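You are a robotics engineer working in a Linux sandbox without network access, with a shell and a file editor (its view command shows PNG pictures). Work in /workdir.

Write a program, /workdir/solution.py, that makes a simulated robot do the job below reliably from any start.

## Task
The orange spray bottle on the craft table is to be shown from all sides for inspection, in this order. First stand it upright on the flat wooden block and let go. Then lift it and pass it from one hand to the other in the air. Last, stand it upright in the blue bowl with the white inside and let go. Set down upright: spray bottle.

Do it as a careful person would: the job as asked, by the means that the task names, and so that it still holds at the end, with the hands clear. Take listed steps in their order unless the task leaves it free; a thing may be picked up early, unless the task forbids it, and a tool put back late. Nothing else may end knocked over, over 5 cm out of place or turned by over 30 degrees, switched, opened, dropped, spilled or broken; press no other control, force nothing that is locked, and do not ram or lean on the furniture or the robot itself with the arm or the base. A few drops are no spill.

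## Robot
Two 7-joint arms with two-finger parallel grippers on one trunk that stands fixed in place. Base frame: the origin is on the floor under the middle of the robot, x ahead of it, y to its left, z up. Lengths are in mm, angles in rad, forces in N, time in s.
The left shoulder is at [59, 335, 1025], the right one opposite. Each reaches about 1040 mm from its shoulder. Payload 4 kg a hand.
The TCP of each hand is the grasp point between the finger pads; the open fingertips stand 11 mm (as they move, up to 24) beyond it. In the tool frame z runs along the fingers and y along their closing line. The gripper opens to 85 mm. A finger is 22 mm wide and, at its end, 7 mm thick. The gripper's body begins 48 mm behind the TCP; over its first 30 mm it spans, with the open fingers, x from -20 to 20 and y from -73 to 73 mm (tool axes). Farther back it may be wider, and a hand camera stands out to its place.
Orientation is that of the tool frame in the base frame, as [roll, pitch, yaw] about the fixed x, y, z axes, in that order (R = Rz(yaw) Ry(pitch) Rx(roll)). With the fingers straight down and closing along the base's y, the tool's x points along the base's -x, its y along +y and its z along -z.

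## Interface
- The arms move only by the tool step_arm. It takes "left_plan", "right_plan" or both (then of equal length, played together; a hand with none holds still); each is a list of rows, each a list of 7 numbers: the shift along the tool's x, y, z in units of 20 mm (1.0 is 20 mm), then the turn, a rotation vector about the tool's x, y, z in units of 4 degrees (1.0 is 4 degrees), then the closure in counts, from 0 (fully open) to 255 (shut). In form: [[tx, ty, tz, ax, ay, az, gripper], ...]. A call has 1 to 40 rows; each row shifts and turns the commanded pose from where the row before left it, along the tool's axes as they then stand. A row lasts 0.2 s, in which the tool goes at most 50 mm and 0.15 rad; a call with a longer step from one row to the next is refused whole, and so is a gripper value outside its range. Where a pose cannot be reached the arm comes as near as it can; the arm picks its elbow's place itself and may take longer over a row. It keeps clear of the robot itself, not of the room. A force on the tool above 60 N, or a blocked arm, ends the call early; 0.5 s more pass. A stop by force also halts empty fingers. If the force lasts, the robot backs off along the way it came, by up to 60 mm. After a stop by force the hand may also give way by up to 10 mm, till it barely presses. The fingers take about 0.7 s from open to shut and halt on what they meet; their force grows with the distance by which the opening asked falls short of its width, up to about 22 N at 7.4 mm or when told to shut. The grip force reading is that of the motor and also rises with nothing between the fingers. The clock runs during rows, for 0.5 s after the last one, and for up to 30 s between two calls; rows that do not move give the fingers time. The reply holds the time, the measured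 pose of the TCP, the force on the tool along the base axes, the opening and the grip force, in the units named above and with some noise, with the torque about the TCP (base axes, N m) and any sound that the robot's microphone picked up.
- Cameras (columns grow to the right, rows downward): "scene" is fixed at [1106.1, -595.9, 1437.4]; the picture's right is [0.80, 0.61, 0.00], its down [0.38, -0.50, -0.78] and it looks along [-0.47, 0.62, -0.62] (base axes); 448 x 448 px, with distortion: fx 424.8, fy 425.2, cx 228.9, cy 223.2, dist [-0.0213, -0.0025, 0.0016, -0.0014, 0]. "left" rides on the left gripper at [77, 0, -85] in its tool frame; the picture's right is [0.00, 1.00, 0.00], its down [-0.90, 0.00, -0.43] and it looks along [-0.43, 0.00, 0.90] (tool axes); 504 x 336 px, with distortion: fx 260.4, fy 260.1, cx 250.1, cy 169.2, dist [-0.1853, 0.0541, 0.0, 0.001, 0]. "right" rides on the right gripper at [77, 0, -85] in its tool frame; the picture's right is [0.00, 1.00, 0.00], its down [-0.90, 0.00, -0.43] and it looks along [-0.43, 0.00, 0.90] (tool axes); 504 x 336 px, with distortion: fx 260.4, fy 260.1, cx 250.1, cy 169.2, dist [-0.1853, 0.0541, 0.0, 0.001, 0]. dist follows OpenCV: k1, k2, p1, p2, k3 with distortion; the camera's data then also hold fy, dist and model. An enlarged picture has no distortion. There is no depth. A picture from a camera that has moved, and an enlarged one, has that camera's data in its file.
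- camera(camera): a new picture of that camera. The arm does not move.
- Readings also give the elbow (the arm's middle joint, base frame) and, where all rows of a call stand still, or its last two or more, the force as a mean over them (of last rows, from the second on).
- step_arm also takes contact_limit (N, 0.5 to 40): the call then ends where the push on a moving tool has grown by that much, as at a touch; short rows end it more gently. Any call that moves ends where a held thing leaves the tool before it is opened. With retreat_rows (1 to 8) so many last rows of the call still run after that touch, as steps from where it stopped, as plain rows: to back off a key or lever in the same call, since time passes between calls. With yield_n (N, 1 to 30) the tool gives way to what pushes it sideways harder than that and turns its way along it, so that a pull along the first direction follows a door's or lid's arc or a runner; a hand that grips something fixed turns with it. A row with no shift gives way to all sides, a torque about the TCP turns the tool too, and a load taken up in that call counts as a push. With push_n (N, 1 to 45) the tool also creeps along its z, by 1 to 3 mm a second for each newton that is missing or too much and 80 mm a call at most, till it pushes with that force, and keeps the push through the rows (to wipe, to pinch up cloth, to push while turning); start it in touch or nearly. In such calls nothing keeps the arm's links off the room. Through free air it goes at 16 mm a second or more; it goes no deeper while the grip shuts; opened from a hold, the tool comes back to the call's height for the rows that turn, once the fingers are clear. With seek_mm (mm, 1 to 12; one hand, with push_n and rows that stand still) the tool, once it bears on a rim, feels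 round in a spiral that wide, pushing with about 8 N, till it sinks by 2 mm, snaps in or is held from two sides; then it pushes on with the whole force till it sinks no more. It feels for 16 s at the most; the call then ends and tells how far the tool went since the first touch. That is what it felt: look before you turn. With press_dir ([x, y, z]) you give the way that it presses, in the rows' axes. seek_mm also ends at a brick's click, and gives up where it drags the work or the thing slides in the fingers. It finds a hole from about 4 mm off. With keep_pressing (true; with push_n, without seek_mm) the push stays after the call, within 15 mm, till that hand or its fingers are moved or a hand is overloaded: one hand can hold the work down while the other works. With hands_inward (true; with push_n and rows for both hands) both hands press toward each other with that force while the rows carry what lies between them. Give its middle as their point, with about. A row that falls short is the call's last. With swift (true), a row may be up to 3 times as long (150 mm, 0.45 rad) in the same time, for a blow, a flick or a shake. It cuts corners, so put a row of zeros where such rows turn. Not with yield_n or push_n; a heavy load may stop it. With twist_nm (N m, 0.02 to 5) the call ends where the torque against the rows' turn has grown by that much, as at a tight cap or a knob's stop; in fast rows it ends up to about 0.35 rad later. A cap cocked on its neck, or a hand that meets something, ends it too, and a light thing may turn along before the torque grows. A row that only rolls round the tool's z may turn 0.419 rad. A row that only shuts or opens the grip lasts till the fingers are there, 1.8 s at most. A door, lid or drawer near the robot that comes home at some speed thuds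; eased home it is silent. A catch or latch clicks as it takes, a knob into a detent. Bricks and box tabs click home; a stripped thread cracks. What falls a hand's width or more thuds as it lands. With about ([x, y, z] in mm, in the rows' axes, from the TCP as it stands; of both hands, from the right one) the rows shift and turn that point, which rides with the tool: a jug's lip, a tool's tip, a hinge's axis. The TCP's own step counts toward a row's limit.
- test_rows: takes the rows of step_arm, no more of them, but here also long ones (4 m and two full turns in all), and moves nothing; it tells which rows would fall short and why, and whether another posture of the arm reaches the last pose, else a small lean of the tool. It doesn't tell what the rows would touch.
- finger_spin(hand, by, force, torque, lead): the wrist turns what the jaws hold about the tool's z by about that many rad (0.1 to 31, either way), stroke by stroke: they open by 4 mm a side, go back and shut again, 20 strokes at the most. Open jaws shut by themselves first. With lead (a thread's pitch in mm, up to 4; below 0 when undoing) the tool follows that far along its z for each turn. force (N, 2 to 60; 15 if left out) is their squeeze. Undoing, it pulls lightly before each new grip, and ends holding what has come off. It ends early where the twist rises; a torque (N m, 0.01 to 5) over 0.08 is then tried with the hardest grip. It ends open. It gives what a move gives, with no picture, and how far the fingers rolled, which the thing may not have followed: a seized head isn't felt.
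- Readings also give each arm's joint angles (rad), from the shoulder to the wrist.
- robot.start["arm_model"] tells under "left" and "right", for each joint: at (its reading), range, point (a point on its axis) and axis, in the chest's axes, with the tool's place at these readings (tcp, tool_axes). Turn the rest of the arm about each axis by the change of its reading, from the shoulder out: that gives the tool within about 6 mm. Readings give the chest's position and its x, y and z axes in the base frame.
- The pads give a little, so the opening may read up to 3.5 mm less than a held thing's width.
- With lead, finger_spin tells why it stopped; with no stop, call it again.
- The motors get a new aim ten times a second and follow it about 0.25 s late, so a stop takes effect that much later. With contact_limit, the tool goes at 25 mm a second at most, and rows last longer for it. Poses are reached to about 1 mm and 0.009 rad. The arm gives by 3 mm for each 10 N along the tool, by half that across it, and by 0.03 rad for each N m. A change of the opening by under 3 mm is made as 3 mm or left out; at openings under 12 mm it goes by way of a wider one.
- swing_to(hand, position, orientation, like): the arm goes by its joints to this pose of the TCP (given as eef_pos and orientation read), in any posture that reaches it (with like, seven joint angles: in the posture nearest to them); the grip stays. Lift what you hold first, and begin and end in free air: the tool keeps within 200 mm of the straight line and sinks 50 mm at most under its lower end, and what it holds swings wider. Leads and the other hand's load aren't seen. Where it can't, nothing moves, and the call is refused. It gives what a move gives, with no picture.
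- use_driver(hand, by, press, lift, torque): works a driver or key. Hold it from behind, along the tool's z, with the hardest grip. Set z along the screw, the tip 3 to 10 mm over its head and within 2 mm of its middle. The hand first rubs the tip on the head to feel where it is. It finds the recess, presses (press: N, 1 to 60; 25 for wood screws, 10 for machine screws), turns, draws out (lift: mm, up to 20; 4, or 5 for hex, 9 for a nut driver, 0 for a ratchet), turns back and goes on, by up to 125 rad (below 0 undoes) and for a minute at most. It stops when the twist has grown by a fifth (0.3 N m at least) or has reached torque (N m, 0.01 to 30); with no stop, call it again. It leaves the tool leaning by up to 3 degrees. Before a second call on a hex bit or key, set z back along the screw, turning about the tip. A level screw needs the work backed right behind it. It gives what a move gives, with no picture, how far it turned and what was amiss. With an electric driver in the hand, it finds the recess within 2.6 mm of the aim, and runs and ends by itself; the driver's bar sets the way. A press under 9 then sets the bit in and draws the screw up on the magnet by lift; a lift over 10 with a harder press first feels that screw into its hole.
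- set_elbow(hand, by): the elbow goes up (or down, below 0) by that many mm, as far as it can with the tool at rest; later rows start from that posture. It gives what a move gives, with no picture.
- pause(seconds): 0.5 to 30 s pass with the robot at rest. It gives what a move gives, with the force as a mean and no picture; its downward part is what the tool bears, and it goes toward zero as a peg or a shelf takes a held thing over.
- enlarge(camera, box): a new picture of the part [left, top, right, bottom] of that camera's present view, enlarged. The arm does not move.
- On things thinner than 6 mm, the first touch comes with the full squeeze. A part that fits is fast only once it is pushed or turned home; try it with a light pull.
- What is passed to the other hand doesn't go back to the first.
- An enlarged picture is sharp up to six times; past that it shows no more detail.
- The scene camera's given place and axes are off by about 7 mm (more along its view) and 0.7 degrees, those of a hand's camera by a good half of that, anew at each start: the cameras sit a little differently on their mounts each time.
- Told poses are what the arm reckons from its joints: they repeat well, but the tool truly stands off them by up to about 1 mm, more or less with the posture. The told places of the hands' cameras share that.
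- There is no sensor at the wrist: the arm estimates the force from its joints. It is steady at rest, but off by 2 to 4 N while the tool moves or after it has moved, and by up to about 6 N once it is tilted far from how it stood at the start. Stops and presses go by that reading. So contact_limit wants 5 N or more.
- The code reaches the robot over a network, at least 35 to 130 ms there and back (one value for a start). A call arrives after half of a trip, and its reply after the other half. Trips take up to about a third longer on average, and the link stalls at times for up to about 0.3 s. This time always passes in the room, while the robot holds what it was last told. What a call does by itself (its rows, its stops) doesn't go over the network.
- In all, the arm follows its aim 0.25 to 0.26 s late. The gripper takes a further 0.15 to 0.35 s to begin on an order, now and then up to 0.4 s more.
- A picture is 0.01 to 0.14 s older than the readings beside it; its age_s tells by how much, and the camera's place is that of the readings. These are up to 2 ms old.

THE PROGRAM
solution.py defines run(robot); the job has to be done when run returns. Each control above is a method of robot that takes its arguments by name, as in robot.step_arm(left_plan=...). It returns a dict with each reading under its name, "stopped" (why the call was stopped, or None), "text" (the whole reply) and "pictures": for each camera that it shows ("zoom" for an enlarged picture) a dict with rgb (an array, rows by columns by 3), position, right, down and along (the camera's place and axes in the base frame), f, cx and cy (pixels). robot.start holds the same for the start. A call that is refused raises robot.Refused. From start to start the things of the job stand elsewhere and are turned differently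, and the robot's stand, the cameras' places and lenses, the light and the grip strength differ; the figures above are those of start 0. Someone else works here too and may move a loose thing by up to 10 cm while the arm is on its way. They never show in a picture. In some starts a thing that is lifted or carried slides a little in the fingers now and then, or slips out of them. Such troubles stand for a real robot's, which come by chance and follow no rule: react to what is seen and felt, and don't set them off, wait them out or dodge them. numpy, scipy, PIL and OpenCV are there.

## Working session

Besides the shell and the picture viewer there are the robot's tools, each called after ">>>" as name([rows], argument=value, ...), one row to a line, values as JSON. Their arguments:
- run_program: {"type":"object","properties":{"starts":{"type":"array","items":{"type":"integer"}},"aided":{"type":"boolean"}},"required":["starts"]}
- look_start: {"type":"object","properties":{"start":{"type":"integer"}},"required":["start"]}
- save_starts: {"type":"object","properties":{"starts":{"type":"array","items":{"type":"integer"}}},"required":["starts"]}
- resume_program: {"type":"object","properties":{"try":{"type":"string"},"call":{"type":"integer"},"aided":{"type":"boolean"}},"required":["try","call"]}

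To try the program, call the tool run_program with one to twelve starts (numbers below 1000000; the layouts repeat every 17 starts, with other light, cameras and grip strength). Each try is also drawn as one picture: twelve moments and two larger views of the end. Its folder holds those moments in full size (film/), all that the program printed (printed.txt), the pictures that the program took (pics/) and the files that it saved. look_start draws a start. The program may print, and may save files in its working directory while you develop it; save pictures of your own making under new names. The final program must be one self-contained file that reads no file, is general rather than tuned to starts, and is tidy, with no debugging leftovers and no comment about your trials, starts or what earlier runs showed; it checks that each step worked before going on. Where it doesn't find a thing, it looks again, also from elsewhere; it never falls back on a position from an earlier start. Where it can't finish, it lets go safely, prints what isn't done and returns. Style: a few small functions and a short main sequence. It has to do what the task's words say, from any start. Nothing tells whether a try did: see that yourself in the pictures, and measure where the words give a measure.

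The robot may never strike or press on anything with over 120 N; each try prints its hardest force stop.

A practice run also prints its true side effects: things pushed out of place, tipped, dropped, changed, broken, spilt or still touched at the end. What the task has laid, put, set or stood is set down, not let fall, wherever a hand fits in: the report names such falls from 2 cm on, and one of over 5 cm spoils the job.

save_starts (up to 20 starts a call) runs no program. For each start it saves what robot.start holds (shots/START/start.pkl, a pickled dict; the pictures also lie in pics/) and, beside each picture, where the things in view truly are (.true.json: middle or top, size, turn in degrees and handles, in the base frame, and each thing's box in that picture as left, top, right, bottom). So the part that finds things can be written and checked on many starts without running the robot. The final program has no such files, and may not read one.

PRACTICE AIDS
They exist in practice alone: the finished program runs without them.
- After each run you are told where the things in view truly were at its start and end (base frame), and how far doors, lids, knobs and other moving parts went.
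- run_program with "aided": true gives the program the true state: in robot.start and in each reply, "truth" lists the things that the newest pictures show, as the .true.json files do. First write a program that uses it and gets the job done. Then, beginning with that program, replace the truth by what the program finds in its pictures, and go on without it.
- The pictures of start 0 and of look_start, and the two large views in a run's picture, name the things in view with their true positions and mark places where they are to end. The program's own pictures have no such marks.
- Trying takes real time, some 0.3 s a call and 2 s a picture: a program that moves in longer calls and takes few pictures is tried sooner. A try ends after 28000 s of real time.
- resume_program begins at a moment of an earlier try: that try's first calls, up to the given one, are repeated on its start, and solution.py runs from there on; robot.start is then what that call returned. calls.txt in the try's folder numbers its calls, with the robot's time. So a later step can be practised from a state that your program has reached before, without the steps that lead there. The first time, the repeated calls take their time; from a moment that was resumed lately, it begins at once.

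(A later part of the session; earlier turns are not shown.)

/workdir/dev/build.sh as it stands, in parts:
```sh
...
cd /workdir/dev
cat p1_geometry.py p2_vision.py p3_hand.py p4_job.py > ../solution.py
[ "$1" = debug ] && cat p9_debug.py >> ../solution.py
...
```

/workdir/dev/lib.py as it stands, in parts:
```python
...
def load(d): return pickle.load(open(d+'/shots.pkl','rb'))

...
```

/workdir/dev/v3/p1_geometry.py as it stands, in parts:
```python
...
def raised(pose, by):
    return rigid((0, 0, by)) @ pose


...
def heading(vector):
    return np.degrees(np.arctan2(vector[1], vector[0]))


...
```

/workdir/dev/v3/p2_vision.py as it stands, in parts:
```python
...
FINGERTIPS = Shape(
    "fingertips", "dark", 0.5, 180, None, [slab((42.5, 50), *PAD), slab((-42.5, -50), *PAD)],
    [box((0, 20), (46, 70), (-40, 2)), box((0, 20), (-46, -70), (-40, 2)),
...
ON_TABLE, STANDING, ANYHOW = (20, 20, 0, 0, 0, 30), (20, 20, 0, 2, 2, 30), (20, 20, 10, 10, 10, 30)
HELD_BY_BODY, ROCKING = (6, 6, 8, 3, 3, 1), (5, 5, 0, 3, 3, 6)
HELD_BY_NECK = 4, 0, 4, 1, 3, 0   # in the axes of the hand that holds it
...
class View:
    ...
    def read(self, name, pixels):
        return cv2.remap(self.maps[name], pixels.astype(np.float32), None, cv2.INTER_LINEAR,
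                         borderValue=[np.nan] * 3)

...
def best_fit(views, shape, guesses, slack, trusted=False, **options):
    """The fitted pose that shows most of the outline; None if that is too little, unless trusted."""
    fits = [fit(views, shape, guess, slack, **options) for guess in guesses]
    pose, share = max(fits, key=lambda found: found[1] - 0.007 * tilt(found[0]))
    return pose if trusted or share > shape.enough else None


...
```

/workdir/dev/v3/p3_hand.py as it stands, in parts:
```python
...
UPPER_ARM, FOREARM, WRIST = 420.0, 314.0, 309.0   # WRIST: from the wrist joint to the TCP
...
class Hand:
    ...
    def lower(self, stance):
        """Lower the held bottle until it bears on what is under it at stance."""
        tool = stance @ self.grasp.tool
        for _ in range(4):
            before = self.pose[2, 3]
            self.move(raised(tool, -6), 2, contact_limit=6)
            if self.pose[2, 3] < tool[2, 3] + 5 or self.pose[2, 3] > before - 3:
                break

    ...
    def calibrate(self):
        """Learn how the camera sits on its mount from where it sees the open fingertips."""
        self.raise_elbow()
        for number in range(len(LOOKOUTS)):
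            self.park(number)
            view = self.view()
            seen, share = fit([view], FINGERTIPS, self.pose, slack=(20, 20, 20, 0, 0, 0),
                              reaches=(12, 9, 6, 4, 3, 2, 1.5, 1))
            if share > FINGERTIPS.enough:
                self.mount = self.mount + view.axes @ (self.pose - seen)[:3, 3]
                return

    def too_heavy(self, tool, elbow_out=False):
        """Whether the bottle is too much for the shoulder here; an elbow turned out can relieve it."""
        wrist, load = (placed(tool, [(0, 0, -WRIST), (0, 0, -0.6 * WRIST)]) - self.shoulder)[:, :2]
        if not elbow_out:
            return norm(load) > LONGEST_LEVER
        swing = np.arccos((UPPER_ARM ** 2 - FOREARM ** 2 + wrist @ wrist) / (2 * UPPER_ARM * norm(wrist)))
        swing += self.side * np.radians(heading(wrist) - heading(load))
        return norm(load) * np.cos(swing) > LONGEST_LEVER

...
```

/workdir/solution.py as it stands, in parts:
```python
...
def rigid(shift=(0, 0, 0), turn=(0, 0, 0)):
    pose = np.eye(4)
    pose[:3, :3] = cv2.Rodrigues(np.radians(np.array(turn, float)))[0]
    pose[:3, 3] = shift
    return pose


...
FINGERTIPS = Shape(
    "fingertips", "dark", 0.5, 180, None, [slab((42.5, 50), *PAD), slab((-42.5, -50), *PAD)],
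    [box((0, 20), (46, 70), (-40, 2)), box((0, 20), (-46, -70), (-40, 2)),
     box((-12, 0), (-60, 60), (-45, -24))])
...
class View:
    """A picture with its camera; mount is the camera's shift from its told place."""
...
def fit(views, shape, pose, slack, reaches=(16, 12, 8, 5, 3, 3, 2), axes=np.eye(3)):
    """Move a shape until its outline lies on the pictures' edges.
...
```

View /tmp/c252.png

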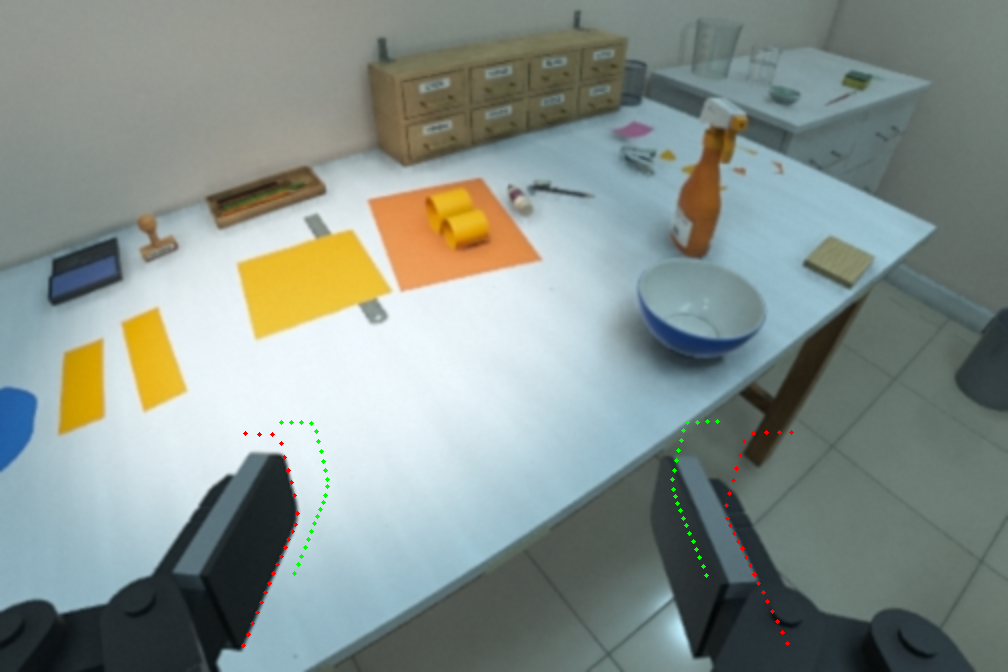

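```bash
cd /workdir; nproc; cat > dev/tcal2.py <<'E'
import sys,pickle,time; sys.path.insert(0,'/workdir')
import os; os.environ['OMP_NUM_THREADS']='1'
from solution import *
from multiprocessing import Pool
cv2.setNumThreads(1)
np.set_printoptions(suppress=True,precision=1,linewidth=160)
C=pickle.load(open('/workdir/dev/cal.pkl','rb'))
def old(v,pose): return fit([v],FINGERTIPS,pose,slack=(20,20,20,0,0,0),reaches=(12,9,6,4,3,2,1.5,1))
def multi(d,re,sl=20):
    def f(v,pose): return max([fit([v],FINGERTIPS,pose@rigid((x,y,0)),slack=(sl,sl,sl,0,0,0),reaches=re) for x,y in product((-d,0,d),repeat=2)],key=lambda r:r[1])
    return f
M=dict(old=old,m7=multi(7,(12,9,6,4,3,2,1.5,1)),m7s=multi(7,(6,5,4,3,2,1.5,1)),m8s=multi(8,(8,6,4,3,2,1.5,1)))
def one(i):
    s,side,p,pose=C[i]; rng=np.random.default_rng(i); v=View(p,np.zeros(3)); eye=v.eye.copy()
    seen,sh=M['m7s'](v,pose); ref=v.axes@(pose-seen)[:3,3]; out=[]
    for k in range(6):
        off=rng.normal(size=3)*(4,4,7) if k else -ref
        v.eye=eye+(ref+off)@v.axes; row=[]
        for f in M.values():
            seen,share=f(v,pose); row+=[norm(v.axes@(pose-seen)[:3,3]+off),share]
        out.append(row)
    return [s,side,*ref,sh*100],out
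if __name__=='__main__':
    t=time.time(); R=Pool().map(one,range(len(C))); A=np.array([r[0] for r in R]); E=np.array([r[1] for r in R])
    print(time.time()-t); print(A[np.argsort(A[:,5])[:5]]); print(A[np.argsort(-norm(A[:,2:5],axis=1))[:5]]); print(A[A[:,0]==252])
    for j,n in enumerate(M):
        e,s=E[:,:,2*j],E[:,:,2*j+1]; print(n,'real bad',(e[:,0]>3).sum(),'stress bad',(e[:,1:]>3).sum(),'of',e[:,1:].size,'shares of bad',np.sort(s[e>3])[::-1][:8]*100,'err',e[e>3][np.argsort(-s[e>3])][:8],'lowest good',np.sort(s[e<=3])[[0,5,10,20]]*100)
E
python dev/tcal2.py
```

```text
2
177.19148445129395
[[202.   -1.   -4.    2.2   1.5  70.7]
 [130.   -1.   -2.3  -3.6  -8.   76.4]
 [113.   -1.   -0.2  -3.3   1.8  78.9]
 [147.   -1.   -1.1   0.1   2.3  81. ]
 [252.    1.    6.7  -6.3   3.5  82. ]]
[[120.   -1.   -2.7   6.2  17.6  86.9]
 [114.   -1.    4.5   5.6 -13.4  92.8]
 [234.   -1.   -3.4   3.1 -12.8  90. ]
 [254.    1.   -1.3   1.6  11.3  92. ]
 [205.    1.    0.3   2.4 -11.   88.9]]
[[252.   -1.   -2.7  -1.6   0.3  87.8]
 [252.    1.    6.7  -6.3   3.5  82. ]]
old real bad 1 stress bad 19 of 940 shares of bad [70.3 68.8 66.  65.6 65.3 63.9 63.5 62.7] err [27.  26.7 29.1 27.4 26.3 25.6 26.  22.6] lowest good [70.5 70.8 76.1 79. ]
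m7 real bad 0 stress bad 0 of 940 shares of bad [] err [] lowest good [70.6 70.9 76.4 79.1]
m7s real bad 0 stress bad 0 of 940 shares of bad [] err [] lowest good [70.6 72.  76.3 79.2]
m8s real bad 0 stress bad 0 of 940 shares of bad [] err [] lowest good [70.6 70.8 76.3 79. ]
```

```bash
cd /workdir; cat runs/029_*/printed.txt runs/032_*/printed.txt | grep '/lower/' | sed -E 's/el \[[^]]*\] q \[[^]]*\]//; s/\.0//g; s/\. / /g; s/\/step//;s/ +/ /g;s/STOP (.{30}).*/STOP \1/' | cut -c1-150 > /tmp/low.txt; wc -l /tmp/low.txt; grep -c STOP /tmp/low.txt; grep -v STOP /tmp/low.txt | head -20; grep STOP /tmp/low.txt | head -24
```

```text
70 /tmp/low.txt
23
28 set_down/lower/move r 59.8 [ 818 -264 923.] op 28 F [ 4 -2 1.] B [818, -265, 887] 18 1 
81 set_down/lower/move l 154.3 [845 232 923.] op 28 F [ 1 2 -3.] B [860, 226, 885] 157 1 
79 set_down/lower/move l 143.6 [866 251 919.] op 28.1 F [-0 -0 -6.] B [861, 252, 883] -19 0 
28 set_down/lower/move r 57.5 [ 898 -112 923.] op 28.6 F [-0 3 -6.] B [899, -113, 887] 23 1 
82 set_down/lower/move l 155.3 [798 303 924.] op 27.5 F [ 3 1 -4.] B [812, 299, 884] 169 1 
30 set_down/lower/move r 65.2 [ 793 -285 925.] op 28 F [-1 -0 -2.] B [792, -285, 886] 22 0 
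82 set_down/lower/move l 160.2 [871 376 924.] op 27.6 F [ 0 -1 -8.] B [886, 372, 885] 159 0 
98 set_down/lower/move l 179.3 [873 374 919.] op 28 F [-1 -1 -8.] B [886, 372, 883] 167 0 
30 set_down/lower/move r 65.7 [ 793 -287 922.] op 28.4 F [-2 -0 -0.] B [793, -287, 886] 24 0 
83 set_down/lower/move l 160 [870 374 920.] op 28.7 F [ 3 -2 -3.] B [885, 374, 886] 176 0 
28 set_down/lower/move r 57.4 [ 885 -224 925.] op 28.2 F [-1 -2 4.] B [898, -217, 886] -173 0 
97 set_down/lower/move l 177.9 [813 296 919.] op 28.5 F [ 0 -0 -2.] B [813, 297, 883] -12 1 
29 set_down/lower/move r 62.9 [ 817 -248 923.] op 27.9 F [0 2 2.] B [831, -240, 886] -163 0 
81 set_down/lower/move l 158.3 [850 288 915.] op 29.6 F [-2 0 -2.] B [844, 288, 883] -19 0 
28 set_down/lower/move r 58.2 [ 901 -113 927.] op 27.9 F [-4 -3 0.] B [899, -113, 887] 22 0 
80 set_down/lower/move l 156 [794 304 920.] op 28.5 F [-0 -3 -3.] B [812, 301, 885] 170 1 
96 set_down/lower/move l 175 [792 300 920.] op 28.5 F [ 0 -2 0.] B [811, 299, 883] 174 0 
30 set_down/lower/move r 63.1 [905 31 922.] op 27.9 F [-2 -4 -4.] B [904, 31, 886] 35 0 
86 set_down/lower/move l 173.5 [765 330 918.] op 28.9 F [ 0 1 -8.] B [780, 326, 885] 164 1 
102 set_down/lower/move l 192.3 [762 327 918.] op 28.3 F [-0 1 -8.] B [780, 323, 883] 168 1 
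97 set_down/lower/move l 172.3 [848 233 923.] op 28 F [-2 1 1.] B [862, 228, 884] 163 0 STOP stopped in row 8 (left hand): 
28 set_down/lower/move r 54.2 [ 714 -322 922.] op 28.1 F [3 1 1.] B [728, -312, 886] -127 0 STOP stopped in row 10 (right hand)
28 set_down/lower/move r 61.6 [ 881 -225 923.] op 28.1 F [1 2 0.] B [895, -217, 886] -174 0 STOP stopped in row 9 (right hand):
81 set_down/lower/move l 162 [814 300 920.] op 28.1 F [ 5 0 -4.] B [815, 300, 883] -20 0 STOP stopped in row 10 (left hand):
97 set_down/lower/move l 182.3 [813 298 919.] op 28.1 F [ 2 1 -6.] B [814, 298, 883] -18 0 STOP stopped in row 10 (left hand):
81 set_down/lower/move l 157.6 [816 297 918.] op 28.5 F [-2 1 -2.] B [814, 298, 883] -15 0 STOP stopped in row 10 (left hand):
118 set_down/lower/move l 212 [761 330 919.] op 28.3 F [-0 3 -6.] B [781, 323, 883] 157 1 STOP stopped in row 10 (left hand):
28 set_down/lower/move r 62.1 [ 884 -224 922.] op 28.1 F [ 1 2 -0.] B [896, -217, 886] -174 0 STOP stopped in row 10 (right hand)
97 set_down/lower/move l 184.1 [816 297 919.] op 28.1 F [ 3 2 -5.] B [814, 297, 883] -12 0 STOP stopped in row 10 (left hand):
113 set_down/lower/move l 205.2 [815 297 919.] op 28.1 F [ 3 -0 -4.] B [814, 298, 883] -22 0 STOP stopped in row 9 (left hand): 
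29 set_down/lower/move r 58.6 [ 912 -161 925.] op 27.9 F [ 0 1 -2.] B [913, -159, 886] 26 0 STOP stopped in row 10 (right hand)
30 set_down/lower/move r 64.7 [ 794 -287 927.] op 28.1 F [2 1 0.] B [794, -289, 886] 27 0 STOP stopped in row 9 (right hand):
58 pass_over/lower/move r 112.1 [739 -45 842.] op 50.2 F [0 1 1.] B [739, -48, 872] 87 0 STOP stopped in row 8 (right hand):
59 pass_over/lower/move r 113.6 [739 -45 842.] op 50.2 F [1 0 2.] B [739, -48, 872] 87 0 STOP stopped in row 4 (right hand):
29 set_down/lower/move r 53.5 [787 -86 923.] op 28 F [-4 1 -0.] B [804, -80, 886] -148 0 STOP stopped in row 10 (right hand)
81 set_down/lower/move l 148.5 [780 352 924.] op 28 F [-2 3 -1.] B [775, 353, 883] -6 0 STOP stopped in row 10 (left hand):
29 set_down/lower/move r 63.8 [ 743 -237 928.] op 27.5 F [-3 -0 -4.] B [754, -231, 887] -156 1 STOP stopped in row 9 (right hand):
56 pass_over/lower/move r 108.9 [740 -46 848.] op 50 F [-1 1 -3.] B [740, -45, 872] -95 0 STOP stopped in row 4 (right hand):
73 let_go/put_by/lower/move r 135.1 [739 -46 918.] op 32.5 F [-2 0 -0.] B [739, -34, 873] -93 1 STOP stopped in row 5 (right hand):
28 set_down/lower/move r 62.6 [ 761 -296 922.] op 28 F [5 0 1.] B [760, -306, 887] 58 1 STOP stopped in row 10 (right hand)
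28 set_down/lower/move r 59.4 [ 880 -140 922.] op 28.1 F [ 1 2 -3.] B [895, -136, 886] -133 0 STOP stopped in row 10 (right hand)
29 set_down/lower/move r 58.6 [ 715 -175 926.] op 27.9 F [ 3 -6 0.] B [725, -171, 887] -112 1 STOP stopped in row 8 (right hand):
30 set_down/lower/move r 67.7 [ 719 -264 926.] op 27.9 F [-1 -1 -2.] B [729, -259, 886] -124 0 STOP stopped in row 9 (right hand):
```

```bash
cd /workdir/dev; cat ed.py; python - <<'E'
import re
def sub(f,a,b):
    s=open(f).read(); assert s.count(a)==1,(a,s.count(a)); open(f,'w').write(s.replace(a,b))
sub('p3_hand.py','''            seen, share = fit([view], FINGERTIPS, self.pose, slack=(20, 20, 20, 0, 0, 0),
                              reaches=(12, 9, 6, 4, 3, 2, 1.5, 1))
            if share > FINGERTIPS.enough:
''','''            guesses = [self.pose @ rigid((x, y, 0)) for x, y in product((-7, 0, 7), repeat=2)]
            seen = best_fit([view], FINGERTIPS, guesses, SHIFTED, reaches=(6, 5, 4, 3, 2, 1.5, 1))
            if seen is not None:
''')
sub('p1_geometry.py','"fingertips", "dark", 0.5,','"fingertips", "dark", 0.68,')
sub('p1_geometry.py','HELD_BY_BODY, ROCKING = (6, 6, 8, 3, 3, 1), (5, 5, 0, 3, 3, 6)','HELD_BY_BODY, ROCKING, SHIFTED = (6, 6, 8, 3, 3, 1), (5, 5, 0, 3, 3, 6), (20, 20, 20, 0, 0, 0)')
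sub('p3_hand.py','''until it bears on what is under it at stance."""''','''until it is felt to bear on what is under it, at about stance."""''')
sub('p3_hand.py','raised(tool, -6), 2, contact_limit=6','raised(tool, -25), 2, contact_limit=6')
sub('p3_hand.py','''        swing = np.arccos((UPPER_ARM ** 2 - FOREARM ** 2 + wrist @ wrist) / (2 * UPPER_ARM * norm(wrist)))
        swing += self.side * np.radians(heading(wrist) - heading(load))
''','''        cosine = (UPPER_ARM ** 2 - FOREARM ** 2 + wrist @ wrist) / (2 * UPPER_ARM * norm(wrist))
        swing = np.arccos(cosine) + self.side * np.radians(heading(wrist) - heading(load))
''')
E
./build.sh debug
```

```text
def sub(f,a,b):
    s=open(f).read(); assert s.count(a)==1,(f,a,s.count(a)); open(f,'w').write(s.replace(a,b))
def between(f,a,b,new):
    s=open(f).read(); assert s.count(a)==1,(f,a,s.count(a)); i=s.index(a); j=s.index(b,i) if b else len(s); open(f,'w').write(s[:i]+new+s[j:])
933 solution.pyTraceback (most recent call last):
  File "<stdin>", line 11, in <module>
  File "<stdin>", line 3, in sub
AssertionError: ('"fingertips", "dark", 0.5,', 0)
```

>>> run_program(starts=[252,248,260,261,262,263,264,265,266,267,268,269], aided=true)

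```text
start 252: the program crashed; ended at 11 s after 2 calls; force stops 0; side effects: none; picture: runs/039_start252/film.png
truly, at the start (base frame, mm): small spray bottle middle [888.0, -94.0, 872.0], turned -31.0 degrees; wooden base middle [723.0, -267.0, 767.0], turned 97.0 degrees; cereal bowl middle [755.0, 72.0, 794.0], turned 38.0 degrees
truly, at the end (base frame, mm): small spray bottle middle [888.0, -94.0, 872.0], turned -31.0 degrees; wooden base middle [723.0, -267.0, 767.0], turned 97.0 degrees; cereal bowl middle [755.0, 72.0, 794.0], turned 38.0 degrees
                                                                                                                                                                                                                                                                                                                                                                                                                                                                                                                                                                                                                                                                                                                                                                                                                                                                                                                                                                                                                                                                                                                                                                                                                                                                                                                                                                                                                                                                                                                                                                                                                                                                                                                                                                                                                                
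Traceback (most recent call last):
  File "solution.py", line 925, in run
    try: _run(_Spy(robot))
         ~~~~^^^^^^^^^^^^^
  File "solution.py", line 854, in run
    attempt(hand.calibrate)
    ~~~~~~~^^^^^^^^^^^^^^^^
  File "solution.py", line 844, in attempt
    step()
    ~~~~^^
  File "solution.py", line 504, in calibrate
    seen = best_fit([view], FINGERTIPS, guesses, SHIFTED, reaches=(6, 5, 4, 3, 2, 1.5, 1))
                                                 ^^^^^^^
NameError: name 'SHIFTED' is not defined

start 248: the program crashed; ended at 11 s after 2 calls; force stops 0; side effects: none; picture: runs/039_start248/film.png
truly, at the start (base frame, mm): small spray bottle middle [845.0, 92.0, 872.0], turned 136.0 degrees; wooden base middle [765.0, -297.0, 767.0], turned -111.0 degrees; cereal bowl middle [706.0, 411.0, 794.0], turned 86.0 degrees
truly, at the end (base frame, mm): small spray bottle middle [845.0, 92.0, 872.0], turned 136.0 degrees; wooden base middle [765.0, -297.0, 767.0], turned -111.0 degrees; cereal bowl middle [706.0, 411.0, 794.0], turned 86.0 degrees
                                                                                                                                                                                                                                                                                                                                                                                                                                                                                                                                                                                                                                                                                                                                                                                                                                                                                                                                                                                                                                                                                                                                                                                                                                                                                                                           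                                                                                                                                                                                                                                                                                                                                                                                                                                                                                                     
Traceback (most recent call last):
  File "solution.py", line 925, in run
    try: _run(_Spy(robot))
         ~~~~^^^^^^^^^^^^^
  File "solution.py", line 854, in run
    attempt(hand.calibrate)
    ~~~~~~~^^^^^^^^^^^^^^^^
  File "solution.py", line 844, in attempt
    step()
    ~~~~^^
  File "solution.py", line 504, in calibrate
    seen = best_fit([view], FINGERTIPS, guesses, SHIFTED, reaches=(6, 5, 4, 3, 2, 1.5, 1))
                                                 ^^^^^^^
NameError: name 'SHIFTED' is not defined

start 260: the program crashed; ended at 11 s after 2 calls; force stops 0; side effects: none; picture: runs/039_start260/film.png
truly, at the start (base frame, mm): small spray bottle middle [899.0, 58.0, 872.0], turned 13.0 degrees; wooden base middle [801.0, -283.0, 767.0], turned -126.0 degrees; cereal bowl middle [878.0, 373.0, 794.0], turned 32.0 degrees
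truly, at the end (base frame, mm): small spray bottle middle [899.0, 58.0, 872.0], turned 13.0 degrees; wooden base middle [801.0, -283.0, 767.0], turned -126.0 degrees; cereal bowl middle [878.0, 373.0, 794.0], turned 32.0 degrees
                                                                                                                                                                                                                                                                                                                                                                                                                                                                                                                                                                                                                                                                                                                                                                                                                                                                                                                                                                                                                                                                                                                                                                                                                                                                                                                                                                                                                                                                                                                                                                                                                                                                                                                                                                                                                                
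Traceback (most recent call last):
  File "solution.py", line 925, in run
    try: _run(_Spy(robot))
         ~~~~^^^^^^^^^^^^^
  File "solution.py", line 854, in run
    attempt(hand.calibrate)
    ~~~~~~~^^^^^^^^^^^^^^^^
  File "solution.py", line 844, in attempt
    step()
    ~~~~^^
  File "solution.py", line 504, in calibrate
    seen = best_fit([view], FINGERTIPS, guesses, SHIFTED, reaches=(6, 5, 4, 3, 2, 1.5, 1))
                                                 ^^^^^^^
NameError: name 'SHIFTED' is not defined

start 261: the program crashed; ended at 12 s after 2 calls; force stops 0; side effects: none; picture: runs/039_start261/film.png
truly, at the start (base frame, mm): small spray bottle middle [715.0, 101.0, 872.0], turned -87.0 degrees; wooden base middle [793.0, -81.0, 767.0], turned -4.0 degrees; cereal bowl middle [784.0, 352.0, 794.0], turned 28.0 degrees; small spray bottle trigger middle [713.0, 132.0, 940.0], turned to -0.0 degrees (shut 0.0, open 20.0)
truly, at the end (base frame, mm): small spray bottle middle [715.0, 101.0, 872.0], turned -87.0 degrees; wooden base middle [793.0, -81.0, 767.0], turned -4.0 degrees; cereal bowl middle [784.0, 352.0, 794.0], turned 28.0 degrees; small spray bottle trigger middle [713.0, 132.0, 940.0], turned to -0.0 degrees (shut 0.0, open 20.0)
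truly, parts that move: small spray bottle trigger turns from 0 (shut) to 20 (open) degrees: -0 at the start, -0 to -0 on the way, -0 at the end
                                                                                                                                                                                                                                                                                                                                                                                                                                                                                                                                                                                                                                                                                                                                                                                                                                                                                                                                                                                                                                                                                                                                                                                                                                                                                                                                                                                                                                                                                                                                                                                                                                                                                                                                                                                                                                
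Traceback (most recent call last):
  File "solution.py", line 925, in run
    try: _run(_Spy(robot))
         ~~~~^^^^^^^^^^^^^
  File "solution.py", line 854, in run
    attempt(hand.calibrate)
    ~~~~~~~^^^^^^^^^^^^^^^^
  File "solution.py", line 844, in attempt
    step()
    ~~~~^^
  File "solution.py", line 504, in calibrate
    seen = best_fit([view], FINGERTIPS, guesses, SHIFTED, reaches=(6, 5, 4, 3, 2, 1.5, 1))
                                                 ^^^^^^^
NameError: name 'SHIFTED' is not defined

start 262: the program crashed; ended at 11 s after 2 calls; force stops 0; side effects: none; picture: runs/039_start262/film.png
truly, at the start (base frame, mm): small spray bottle middle [794.0, 108.0, 872.0], turned 13.0 degrees; wooden base middle [736.0, -8.0, 767.0], turned -161.0 degrees; cereal bowl middle [697.0, 312.0, 794.0], turned 16.0 degrees; small spray bottle trigger middle [764.0, 101.0, 940.0], turned to -0.0 degrees (shut 0.0, open 20.0)
truly, at the end (base frame, mm): small spray bottle middle [794.0, 108.0, 872.0], turned 13.0 degrees; wooden base middle [736.0, -8.0, 767.0], turned -161.0 degrees; cereal bowl middle [697.0, 312.0, 794.0], turned 16.0 degrees
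truly, parts that move: small spray bottle trigger turns from 0 (shut) to 20 (open) degrees: -0 at the start, -0 to -0 on the way, -0 at the end
                                                                                                                                                                                                                                                                                                                                                                                                                                                                                                                                                                                                                                                                                                                                                                                                                                                                                                                                                                                                                                                                                                                                                                                                                                                                                                                                                                                                                                                                                                                                                                                                                                                                                                                                                                                                                                
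Traceback (most recent call last):
  File "solution.py", line 925, in run
    try: _run(_Spy(robot))
         ~~~~^^^^^^^^^^^^^
  File "solution.py", line 854, in run
    attempt(hand.calibrate)
    ~~~~~~~^^^^^^^^^^^^^^^^
  File "solution.py", line 844, in attempt
    step()
    ~~~~^^
  File "solution.py", line 504, in calibrate
    seen = best_fit([view], FINGERTIPS, guesses, SHIFTED, reaches=(6, 5, 4, 3, 2, 1.5, 1))
                                                 ^^^^^^^
NameError: name 'SHIFTED' is not defined

start 263: the program crashed; ended at 12 s after 2 calls; force stops 0; side effects: none; picture: runs/039_start263/film.png
truly, at the start (base frame, mm): small spray bottle middle [881.0, 35.0, 872.0], turned 180.0 degrees; wooden base middle [744.0, -233.0, 767.0], turned -9.0 degrees; cereal bowl middle [841.0, 268.0, 794.0], turned -99.0 degrees
truly, at the end (base frame, mm): small spray bottle middle [881.0, 35.0, 872.0], turned 180.0 degrees; wooden base middle [744.0, -233.0, 767.0], turned -9.0 degrees; cereal bowl middle [841.0, 268.0, 794.0], turned -99.0 degrees
                                                                                                                                                                                                                                                                                                                                                                                                                                                                                                                                                                                                                                                                                                                                                                                                                                                                                                                                                                                                                                                                                                                                                                                                                                                                                                                             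                                                                                                                                                                                                                                                                                                                                                                                                                                                                                                   
Traceback (most recent call last):
  File "solution.py", line 925, in run
    try: _run(_Spy(robot))
         ~~~~^^^^^^^^^^^^^
  File "solution.py", line 854, in run
    attempt(hand.calibrate)
    ~~~~~~~^^^^^^^^^^^^^^^^
  File "solution.py", line 844, in attempt
    step()
    ~~~~^^
  File "solution.py", line 504, in calibrate
    seen = best_fit([view], FINGERTIPS, guesses, SHIFTED, reaches=(6, 5, 4, 3, 2, 1.5, 1))
                                                 ^^^^^^^
NameError: name 'SHIFTED' is not defined

start 264: the program crashed; ended at 11 s after 2 calls; force stops 0; side effects: none; picture: runs/039_start264/film.png
truly, at the start (base frame, mm): small spray bottle middle [724.0, 13.0, 872.0], turned 90.0 degrees; wooden base middle [886.0, -175.0, 767.0], turned 72.0 degrees; cereal bowl middle [869.0, 473.0, 794.0], turned 70.0 degrees; small spray bottle trigger middle [724.0, -18.0, 940.0], turned to -0.0 degrees (shut 0.0, open 20.0)
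truly, at the end (base frame, mm): small spray bottle middle [724.0, 13.0, 872.0], turned 90.0 degrees; wooden base middle [886.0, -175.0, 767.0], turned 72.0 degrees; cereal bowl middle [869.0, 473.0, 794.0], turned 70.0 degrees; small spray bottle trigger middle [724.0, -18.0, 940.0], turned to -0.0 degrees (shut 0.0, open 20.0)
truly, parts that move: small spray bottle trigger turns from 0 (shut) to 20 (open) degrees: -0 at the start, -0 to -0 on the way, -0 at the end
                                                                                                                                                                                                                                                                                                                                                                                                                                                                                                                                                                                                                                                                                                                                                                                                                                                                                                                                                                                                                                                                                                                                                                                                                                                                                                                                                                                                                                                                                                                                                                                                                                                                                                                                                                                                                                
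Traceback (most recent call last):
  File "solution.py", line 925, in run
    try: _run(_Spy(robot))
         ~~~~^^^^^^^^^^^^^
  File "solution.py", line 854, in run
    attempt(hand.calibrate)
    ~~~~~~~^^^^^^^^^^^^^^^^
  File "solution.py", line 844, in attempt
    step()
    ~~~~^^
  File "solution.py", line 504, in calibrate
    seen = best_fit([view], FINGERTIPS, guesses, SHIFTED, reaches=(6, 5, 4, 3, 2, 1.5, 1))
                                                 ^^^^^^^
NameError: name 'SHIFTED' is not defined

start 265: the program crashed; ended at 11 s after 2 calls; force stops 0; side effects: none; picture: runs/039_start265/film.png
truly, at the start (base frame, mm): small spray bottle middle [845.0, 92.0, 872.0], turned 136.0 degrees; wooden base middle [765.0, -297.0, 767.0], turned -111.0 degrees; cereal bowl middle [706.0, 411.0, 794.0], turned 86.0 degrees
truly, at the end (base frame, mm): small spray bottle middle [845.0, 92.0, 872.0], turned 136.0 degrees; wooden base middle [765.0, -297.0, 767.0], turned -111.0 degrees; cereal bowl middle [706.0, 411.0, 794.0], turned 86.0 degrees
                                                                                                                                                                                                                                                                                                                                                                                                                                                                                                                                                                                                                                                                                                                                                                                                                                                                                                                                                                                                                                                                                                                                                                                                                                                                                                                           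                                                                                                                                                                                                                                                                                                                                                                                                                                                                                                     
Traceback (most recent call last):
  File "solution.py", line 925, in run
    try: _run(_Spy(robot))
         ~~~~^^^^^^^^^^^^^
  File "solution.py", line 854, in run
    attempt(hand.calibrate)
    ~~~~~~~^^^^^^^^^^^^^^^^
  File "solution.py", line 844, in attempt
    step()
    ~~~~^^
  File "solution.py", line 504, in calibrate
    seen = best_fit([view], FINGERTIPS, guesses, SHIFTED, reaches=(6, 5, 4, 3, 2, 1.5, 1))
                                                 ^^^^^^^
NameError: name 'SHIFTED' is not defined

start 266: the program crashed; ended at 12 s after 2 calls; force stops 0; side effects: none; picture: runs/039_start266/film.png
truly, at the start (base frame, mm): small spray bottle middle [920.0, 3.0, 872.0], turned -92.0 degrees; wooden base middle [887.0, -142.0, 767.0], turned -43.0 degrees; cereal bowl middle [749.0, 84.0, 794.0], turned -79.0 degrees
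truly, at the end (base frame, mm): small spray bottle middle [920.0, 3.0, 872.0], turned -92.0 degrees; wooden base middle [887.0, -142.0, 767.0], turned -43.0 degrees; cereal bowl middle [749.0, 84.0, 794.0], turned -79.0 degrees
                                                                                                                                                                                                                                                                                                                                                                                                                                                                                                                                                                                                                                                                                                                                                                                                                                                                                                                                                                                                                                                                                                                                                                                                                                                                                                                                                                                                                                                                                                                                                                                                                                                                                                                                                                                                                                
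Traceback (most recent call last):
  File "solution.py", line 925, in run
    try: _run(_Spy(robot))
         ~~~~^^^^^^^^^^^^^
  File "solution.py", line 854, in run
    attempt(hand.calibrate)
    ~~~~~~~^^^^^^^^^^^^^^^^
  File "solution.py", line 844, in attempt
    step()
    ~~~~^^
  File "solution.py", line 504, in calibrate
    seen = best_fit([view], FINGERTIPS, guesses, SHIFTED, reaches=(6, 5, 4, 3, 2, 1.5, 1))
                                                 ^^^^^^^
NameError: name 'SHIFTED' is not defined

start 267: the program crashed; ended at 12 s after 2 calls; force stops 0; side effects: none; picture: runs/039_start267/film.png
truly, at the start (base frame, mm): small spray bottle middle [856.0, 78.0, 872.0], turned -39.0 degrees; wooden base middle [721.0, -173.0, 767.0], turned -102.0 degrees; cereal bowl middle [774.0, 380.0, 794.0], turned 121.0 degrees
truly, at the end (base frame, mm): small spray bottle middle [856.0, 78.0, 872.0], turned -39.0 degrees; wooden base middle [721.0, -173.0, 767.0], turned -102.0 degrees; cereal bowl middle [774.0, 380.0, 794.0], turned 121.0 degrees
                                                                                                                                                                                                                                                                                                                                                                                                                                                                                                                                                                                                                                                                                                                                                                                                                                                                                                                                                                                                                                                                                                                                                                                                                                                                                                                         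                                                                                                                                                                                                                                                                                                                                                                                                                                                                                                       
Traceback (most recent call last):
  File "solution.py", line 925, in run
    try: _run(_Spy(robot))
         ~~~~^^^^^^^^^^^^^
  File "solution.py", line 854, in run
    attempt(hand.calibrate)
    ~~~~~~~^^^^^^^^^^^^^^^^
  File "solution.py", line 844, in attempt
    step()
    ~~~~^^
  File "solution.py", line 504, in calibrate
    seen = best_fit([view], FINGERTIPS, guesses, SHIFTED, reaches=(6, 5, 4, 3, 2, 1.5, 1))
                                                 ^^^^^^^
NameError: name 'SHIFTED' is not defined

start 268: the program crashed; ended at 11 s after 2 calls; force stops 0; side effects: none; picture: runs/039_start268/film.png
truly, at the start (base frame, mm): small spray bottle middle [758.0, -181.0, 872.0], turned -111.0 degrees; wooden base middle [722.0, -318.0, 767.0], turned -88.0 degrees; cereal bowl middle [869.0, 248.0, 794.0], turned -7.0 degrees; small spray bottle trigger middle [769.0, -153.0, 940.0], turned to -0.0 degrees (shut 0.0, open 20.0)
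truly, at the end (base frame, mm): small spray bottle middle [758.0, -181.0, 872.0], turned -111.0 degrees; wooden base middle [722.0, -318.0, 767.0], turned -88.0 degrees; cereal bowl middle [869.0, 248.0, 794.0], turned -7.0 degrees; small spray bottle trigger middle [769.0, -153.0, 940.0], turned to -0.0 degrees (shut 0.0, open 20.0)
truly, parts that move: small spray bottle trigger turns from 0 (shut) to 20 (open) degrees: -0 at the start, -0 to -0 on the way, -0 at the end
                                                                                                                                                                                                                                                                                                                                                                                                                                                                                                                                                                                                                                                                                                                                                                                                                                                                                                                                                                                                                                                                                                                                                                                                                                                                                                                                                                                                                                                                                                                                                                                                                                                                                                                                                                                                                                
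Traceback (most recent call last):
  File "solution.py", line 925, in run
    try: _run(_Spy(robot))
         ~~~~^^^^^^^^^^^^^
  File "solution.py", line 854, in run
    attempt(hand.calibrate)
    ~~~~~~~^^^^^^^^^^^^^^^^
  File "solution.py", line 844, in attempt
    step()
    ~~~~^^
  File "solution.py", line 504, in calibrate
    seen = best_fit([view], FINGERTIPS, guesses, SHIFTED, reaches=(6, 5, 4, 3, 2, 1.5, 1))
                                                 ^^^^^^^
NameError: name 'SHIFTED' is not defined

start 269: the program crashed; ended at 13 s after 2 calls; force stops 0; side effects: none; picture: runs/039_start269/film.png
truly, at the start (base frame, mm): small spray bottle middle [888.0, -94.0, 872.0], turned -31.0 degrees; wooden base middle [723.0, -267.0, 767.0], turned 97.0 degrees; cereal bowl middle [755.0, 72.0, 794.0], turned 38.0 degrees
truly, at the end (base frame, mm): small spray bottle middle [888.0, -94.0, 872.0], turned -31.0 degrees; wooden base middle [723.0, -267.0, 767.0], turned 97.0 degrees; cereal bowl middle [755.0, 72.0, 794.0], turned 38.0 degrees
                                                                                                                                                                                                                                                                                                                                                                                                                                                                                                                                                                                                                                                                                                                                                                                                                                                                                                                                                                                                                                                                                                                                                                                                                                                                                                                               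                                                                                                                                                                                                                                                                                                                                                                                                                                                                                                 
Traceback (most recent call last):
  File "solution.py", line 925, in run
    try: _run(_Spy(robot))
         ~~~~^^^^^^^^^^^^^
  File "solution.py", line 854, in run
    attempt(hand.calibrate)
    ~~~~~~~^^^^^^^^^^^^^^^^
  File "solution.py", line 844, in attempt
    step()
    ~~~~^^
  File "solution.py", line 504, in calibrate
    seen = best_fit([view], FINGERTIPS, guesses, SHIFTED, reaches=(6, 5, 4, 3, 2, 1.5, 1))
                                                 ^^^^^^^
NameError: name 'SHIFTED' is not defined
```

```bash
cd /workdir/dev; python - <<'E'
from ed import sub
sub('p2_vision.py','"fingertips", "dark", 0.5,','"fingertips", "dark", 0.68,')
sub('p2_vision.py','HELD_BY_BODY, ROCKING = (6, 6, 8, 3, 3, 1), (5, 5, 0, 3, 3, 6)','HELD_BY_BODY, ROCKING, SHIFTED = (6, 6, 8, 3, 3, 1), (5, 5, 0, 3, 3, 6), (20, 20, 20, 0, 0, 0)')
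sub('p3_hand.py','''until it bears on what is under it at stance."""''','''until it is felt to bear on what is under it, at about stance."""''')
sub('p3_hand.py','raised(tool, -6), 2, contact_limit=6','raised(tool, -25), 2, contact_limit=6')
sub('p3_hand.py','''        swing = np.arccos((UPPER_ARM ** 2 - FOREARM ** 2 + wrist @ wrist) / (2 * UPPER_ARM * norm(wrist)))
        swing += self.side * np.radians(heading(wrist) - heading(load))
''','''        cosine = (UPPER_ARM ** 2 - FOREARM ** 2 + wrist @ wrist) / (2 * UPPER_ARM * norm(wrist))
        swing = np.arccos(cosine) + self.side * np.radians(heading(wrist) - heading(load))
''')
E
./build.sh; diff clean_v3.py ../solution.py; python -m pyflakes ../solution.py 2>&1 | head -3; ./build.sh debug
```

```text
860 solution.py
127c127
<     "fingertips", "dark", 0.5, 180, None, [slab((42.5, 50), *PAD), slab((-42.5, -50), *PAD)],
---
>     "fingertips", "dark", 0.68, 180, None, [slab((42.5, 50), *PAD), slab((-42.5, -50), *PAD)],
133c133
< HELD_BY_BODY, ROCKING = (6, 6, 8, 3, 3, 1), (5, 5, 0, 3, 3, 6)
---
> HELD_BY_BODY, ROCKING, SHIFTED = (6, 6, 8, 3, 3, 1), (5, 5, 0, 3, 3, 6), (20, 20, 20, 0, 0, 0)
462c462
<         """Lower the held bottle until it bears on what is under it at stance."""
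---
>         """Lower the held bottle until it is felt to bear on what is under it, at about stance."""
466c466
<             self.move(raised(tool, -6), 2, contact_limit=6)
---
>             self.move(raised(tool, -25), 2, contact_limit=6)
503,505c503,505
<             seen, share = fit([view], FINGERTIPS, self.pose, slack=(20, 20, 20, 0, 0, 0),
<                               reaches=(12, 9, 6, 4, 3, 2, 1.5, 1))
<             if share > FINGERTIPS.enough:
---
>             guesses = [self.pose @ rigid((x, y, 0)) for x, y in product((-7, 0, 7), repeat=2)]
>             seen = best_fit([view], FINGERTIPS, guesses, SHIFTED, reaches=(6, 5, 4, 3, 2, 1.5, 1))
>             if seen is not None:
514,515c514,515
<         swing = np.arccos((UPPER_ARM ** 2 - FOREARM ** 2 + wrist @ wrist) / (2 * UPPER_ARM * norm(wrist)))
<         swing += self.side * np.radians(heading(wrist) - heading(load))
---
>         cosine = (UPPER_ARM ** 2 - FOREARM ** 2 + wrist @ wrist) / (2 * UPPER_ARM * norm(wrist))
>         swing = np.arccos(cosine) + self.side * np.radians(heading(wrist) - heading(load))
python3.13: No module named pyflakes
933 solution.py
```

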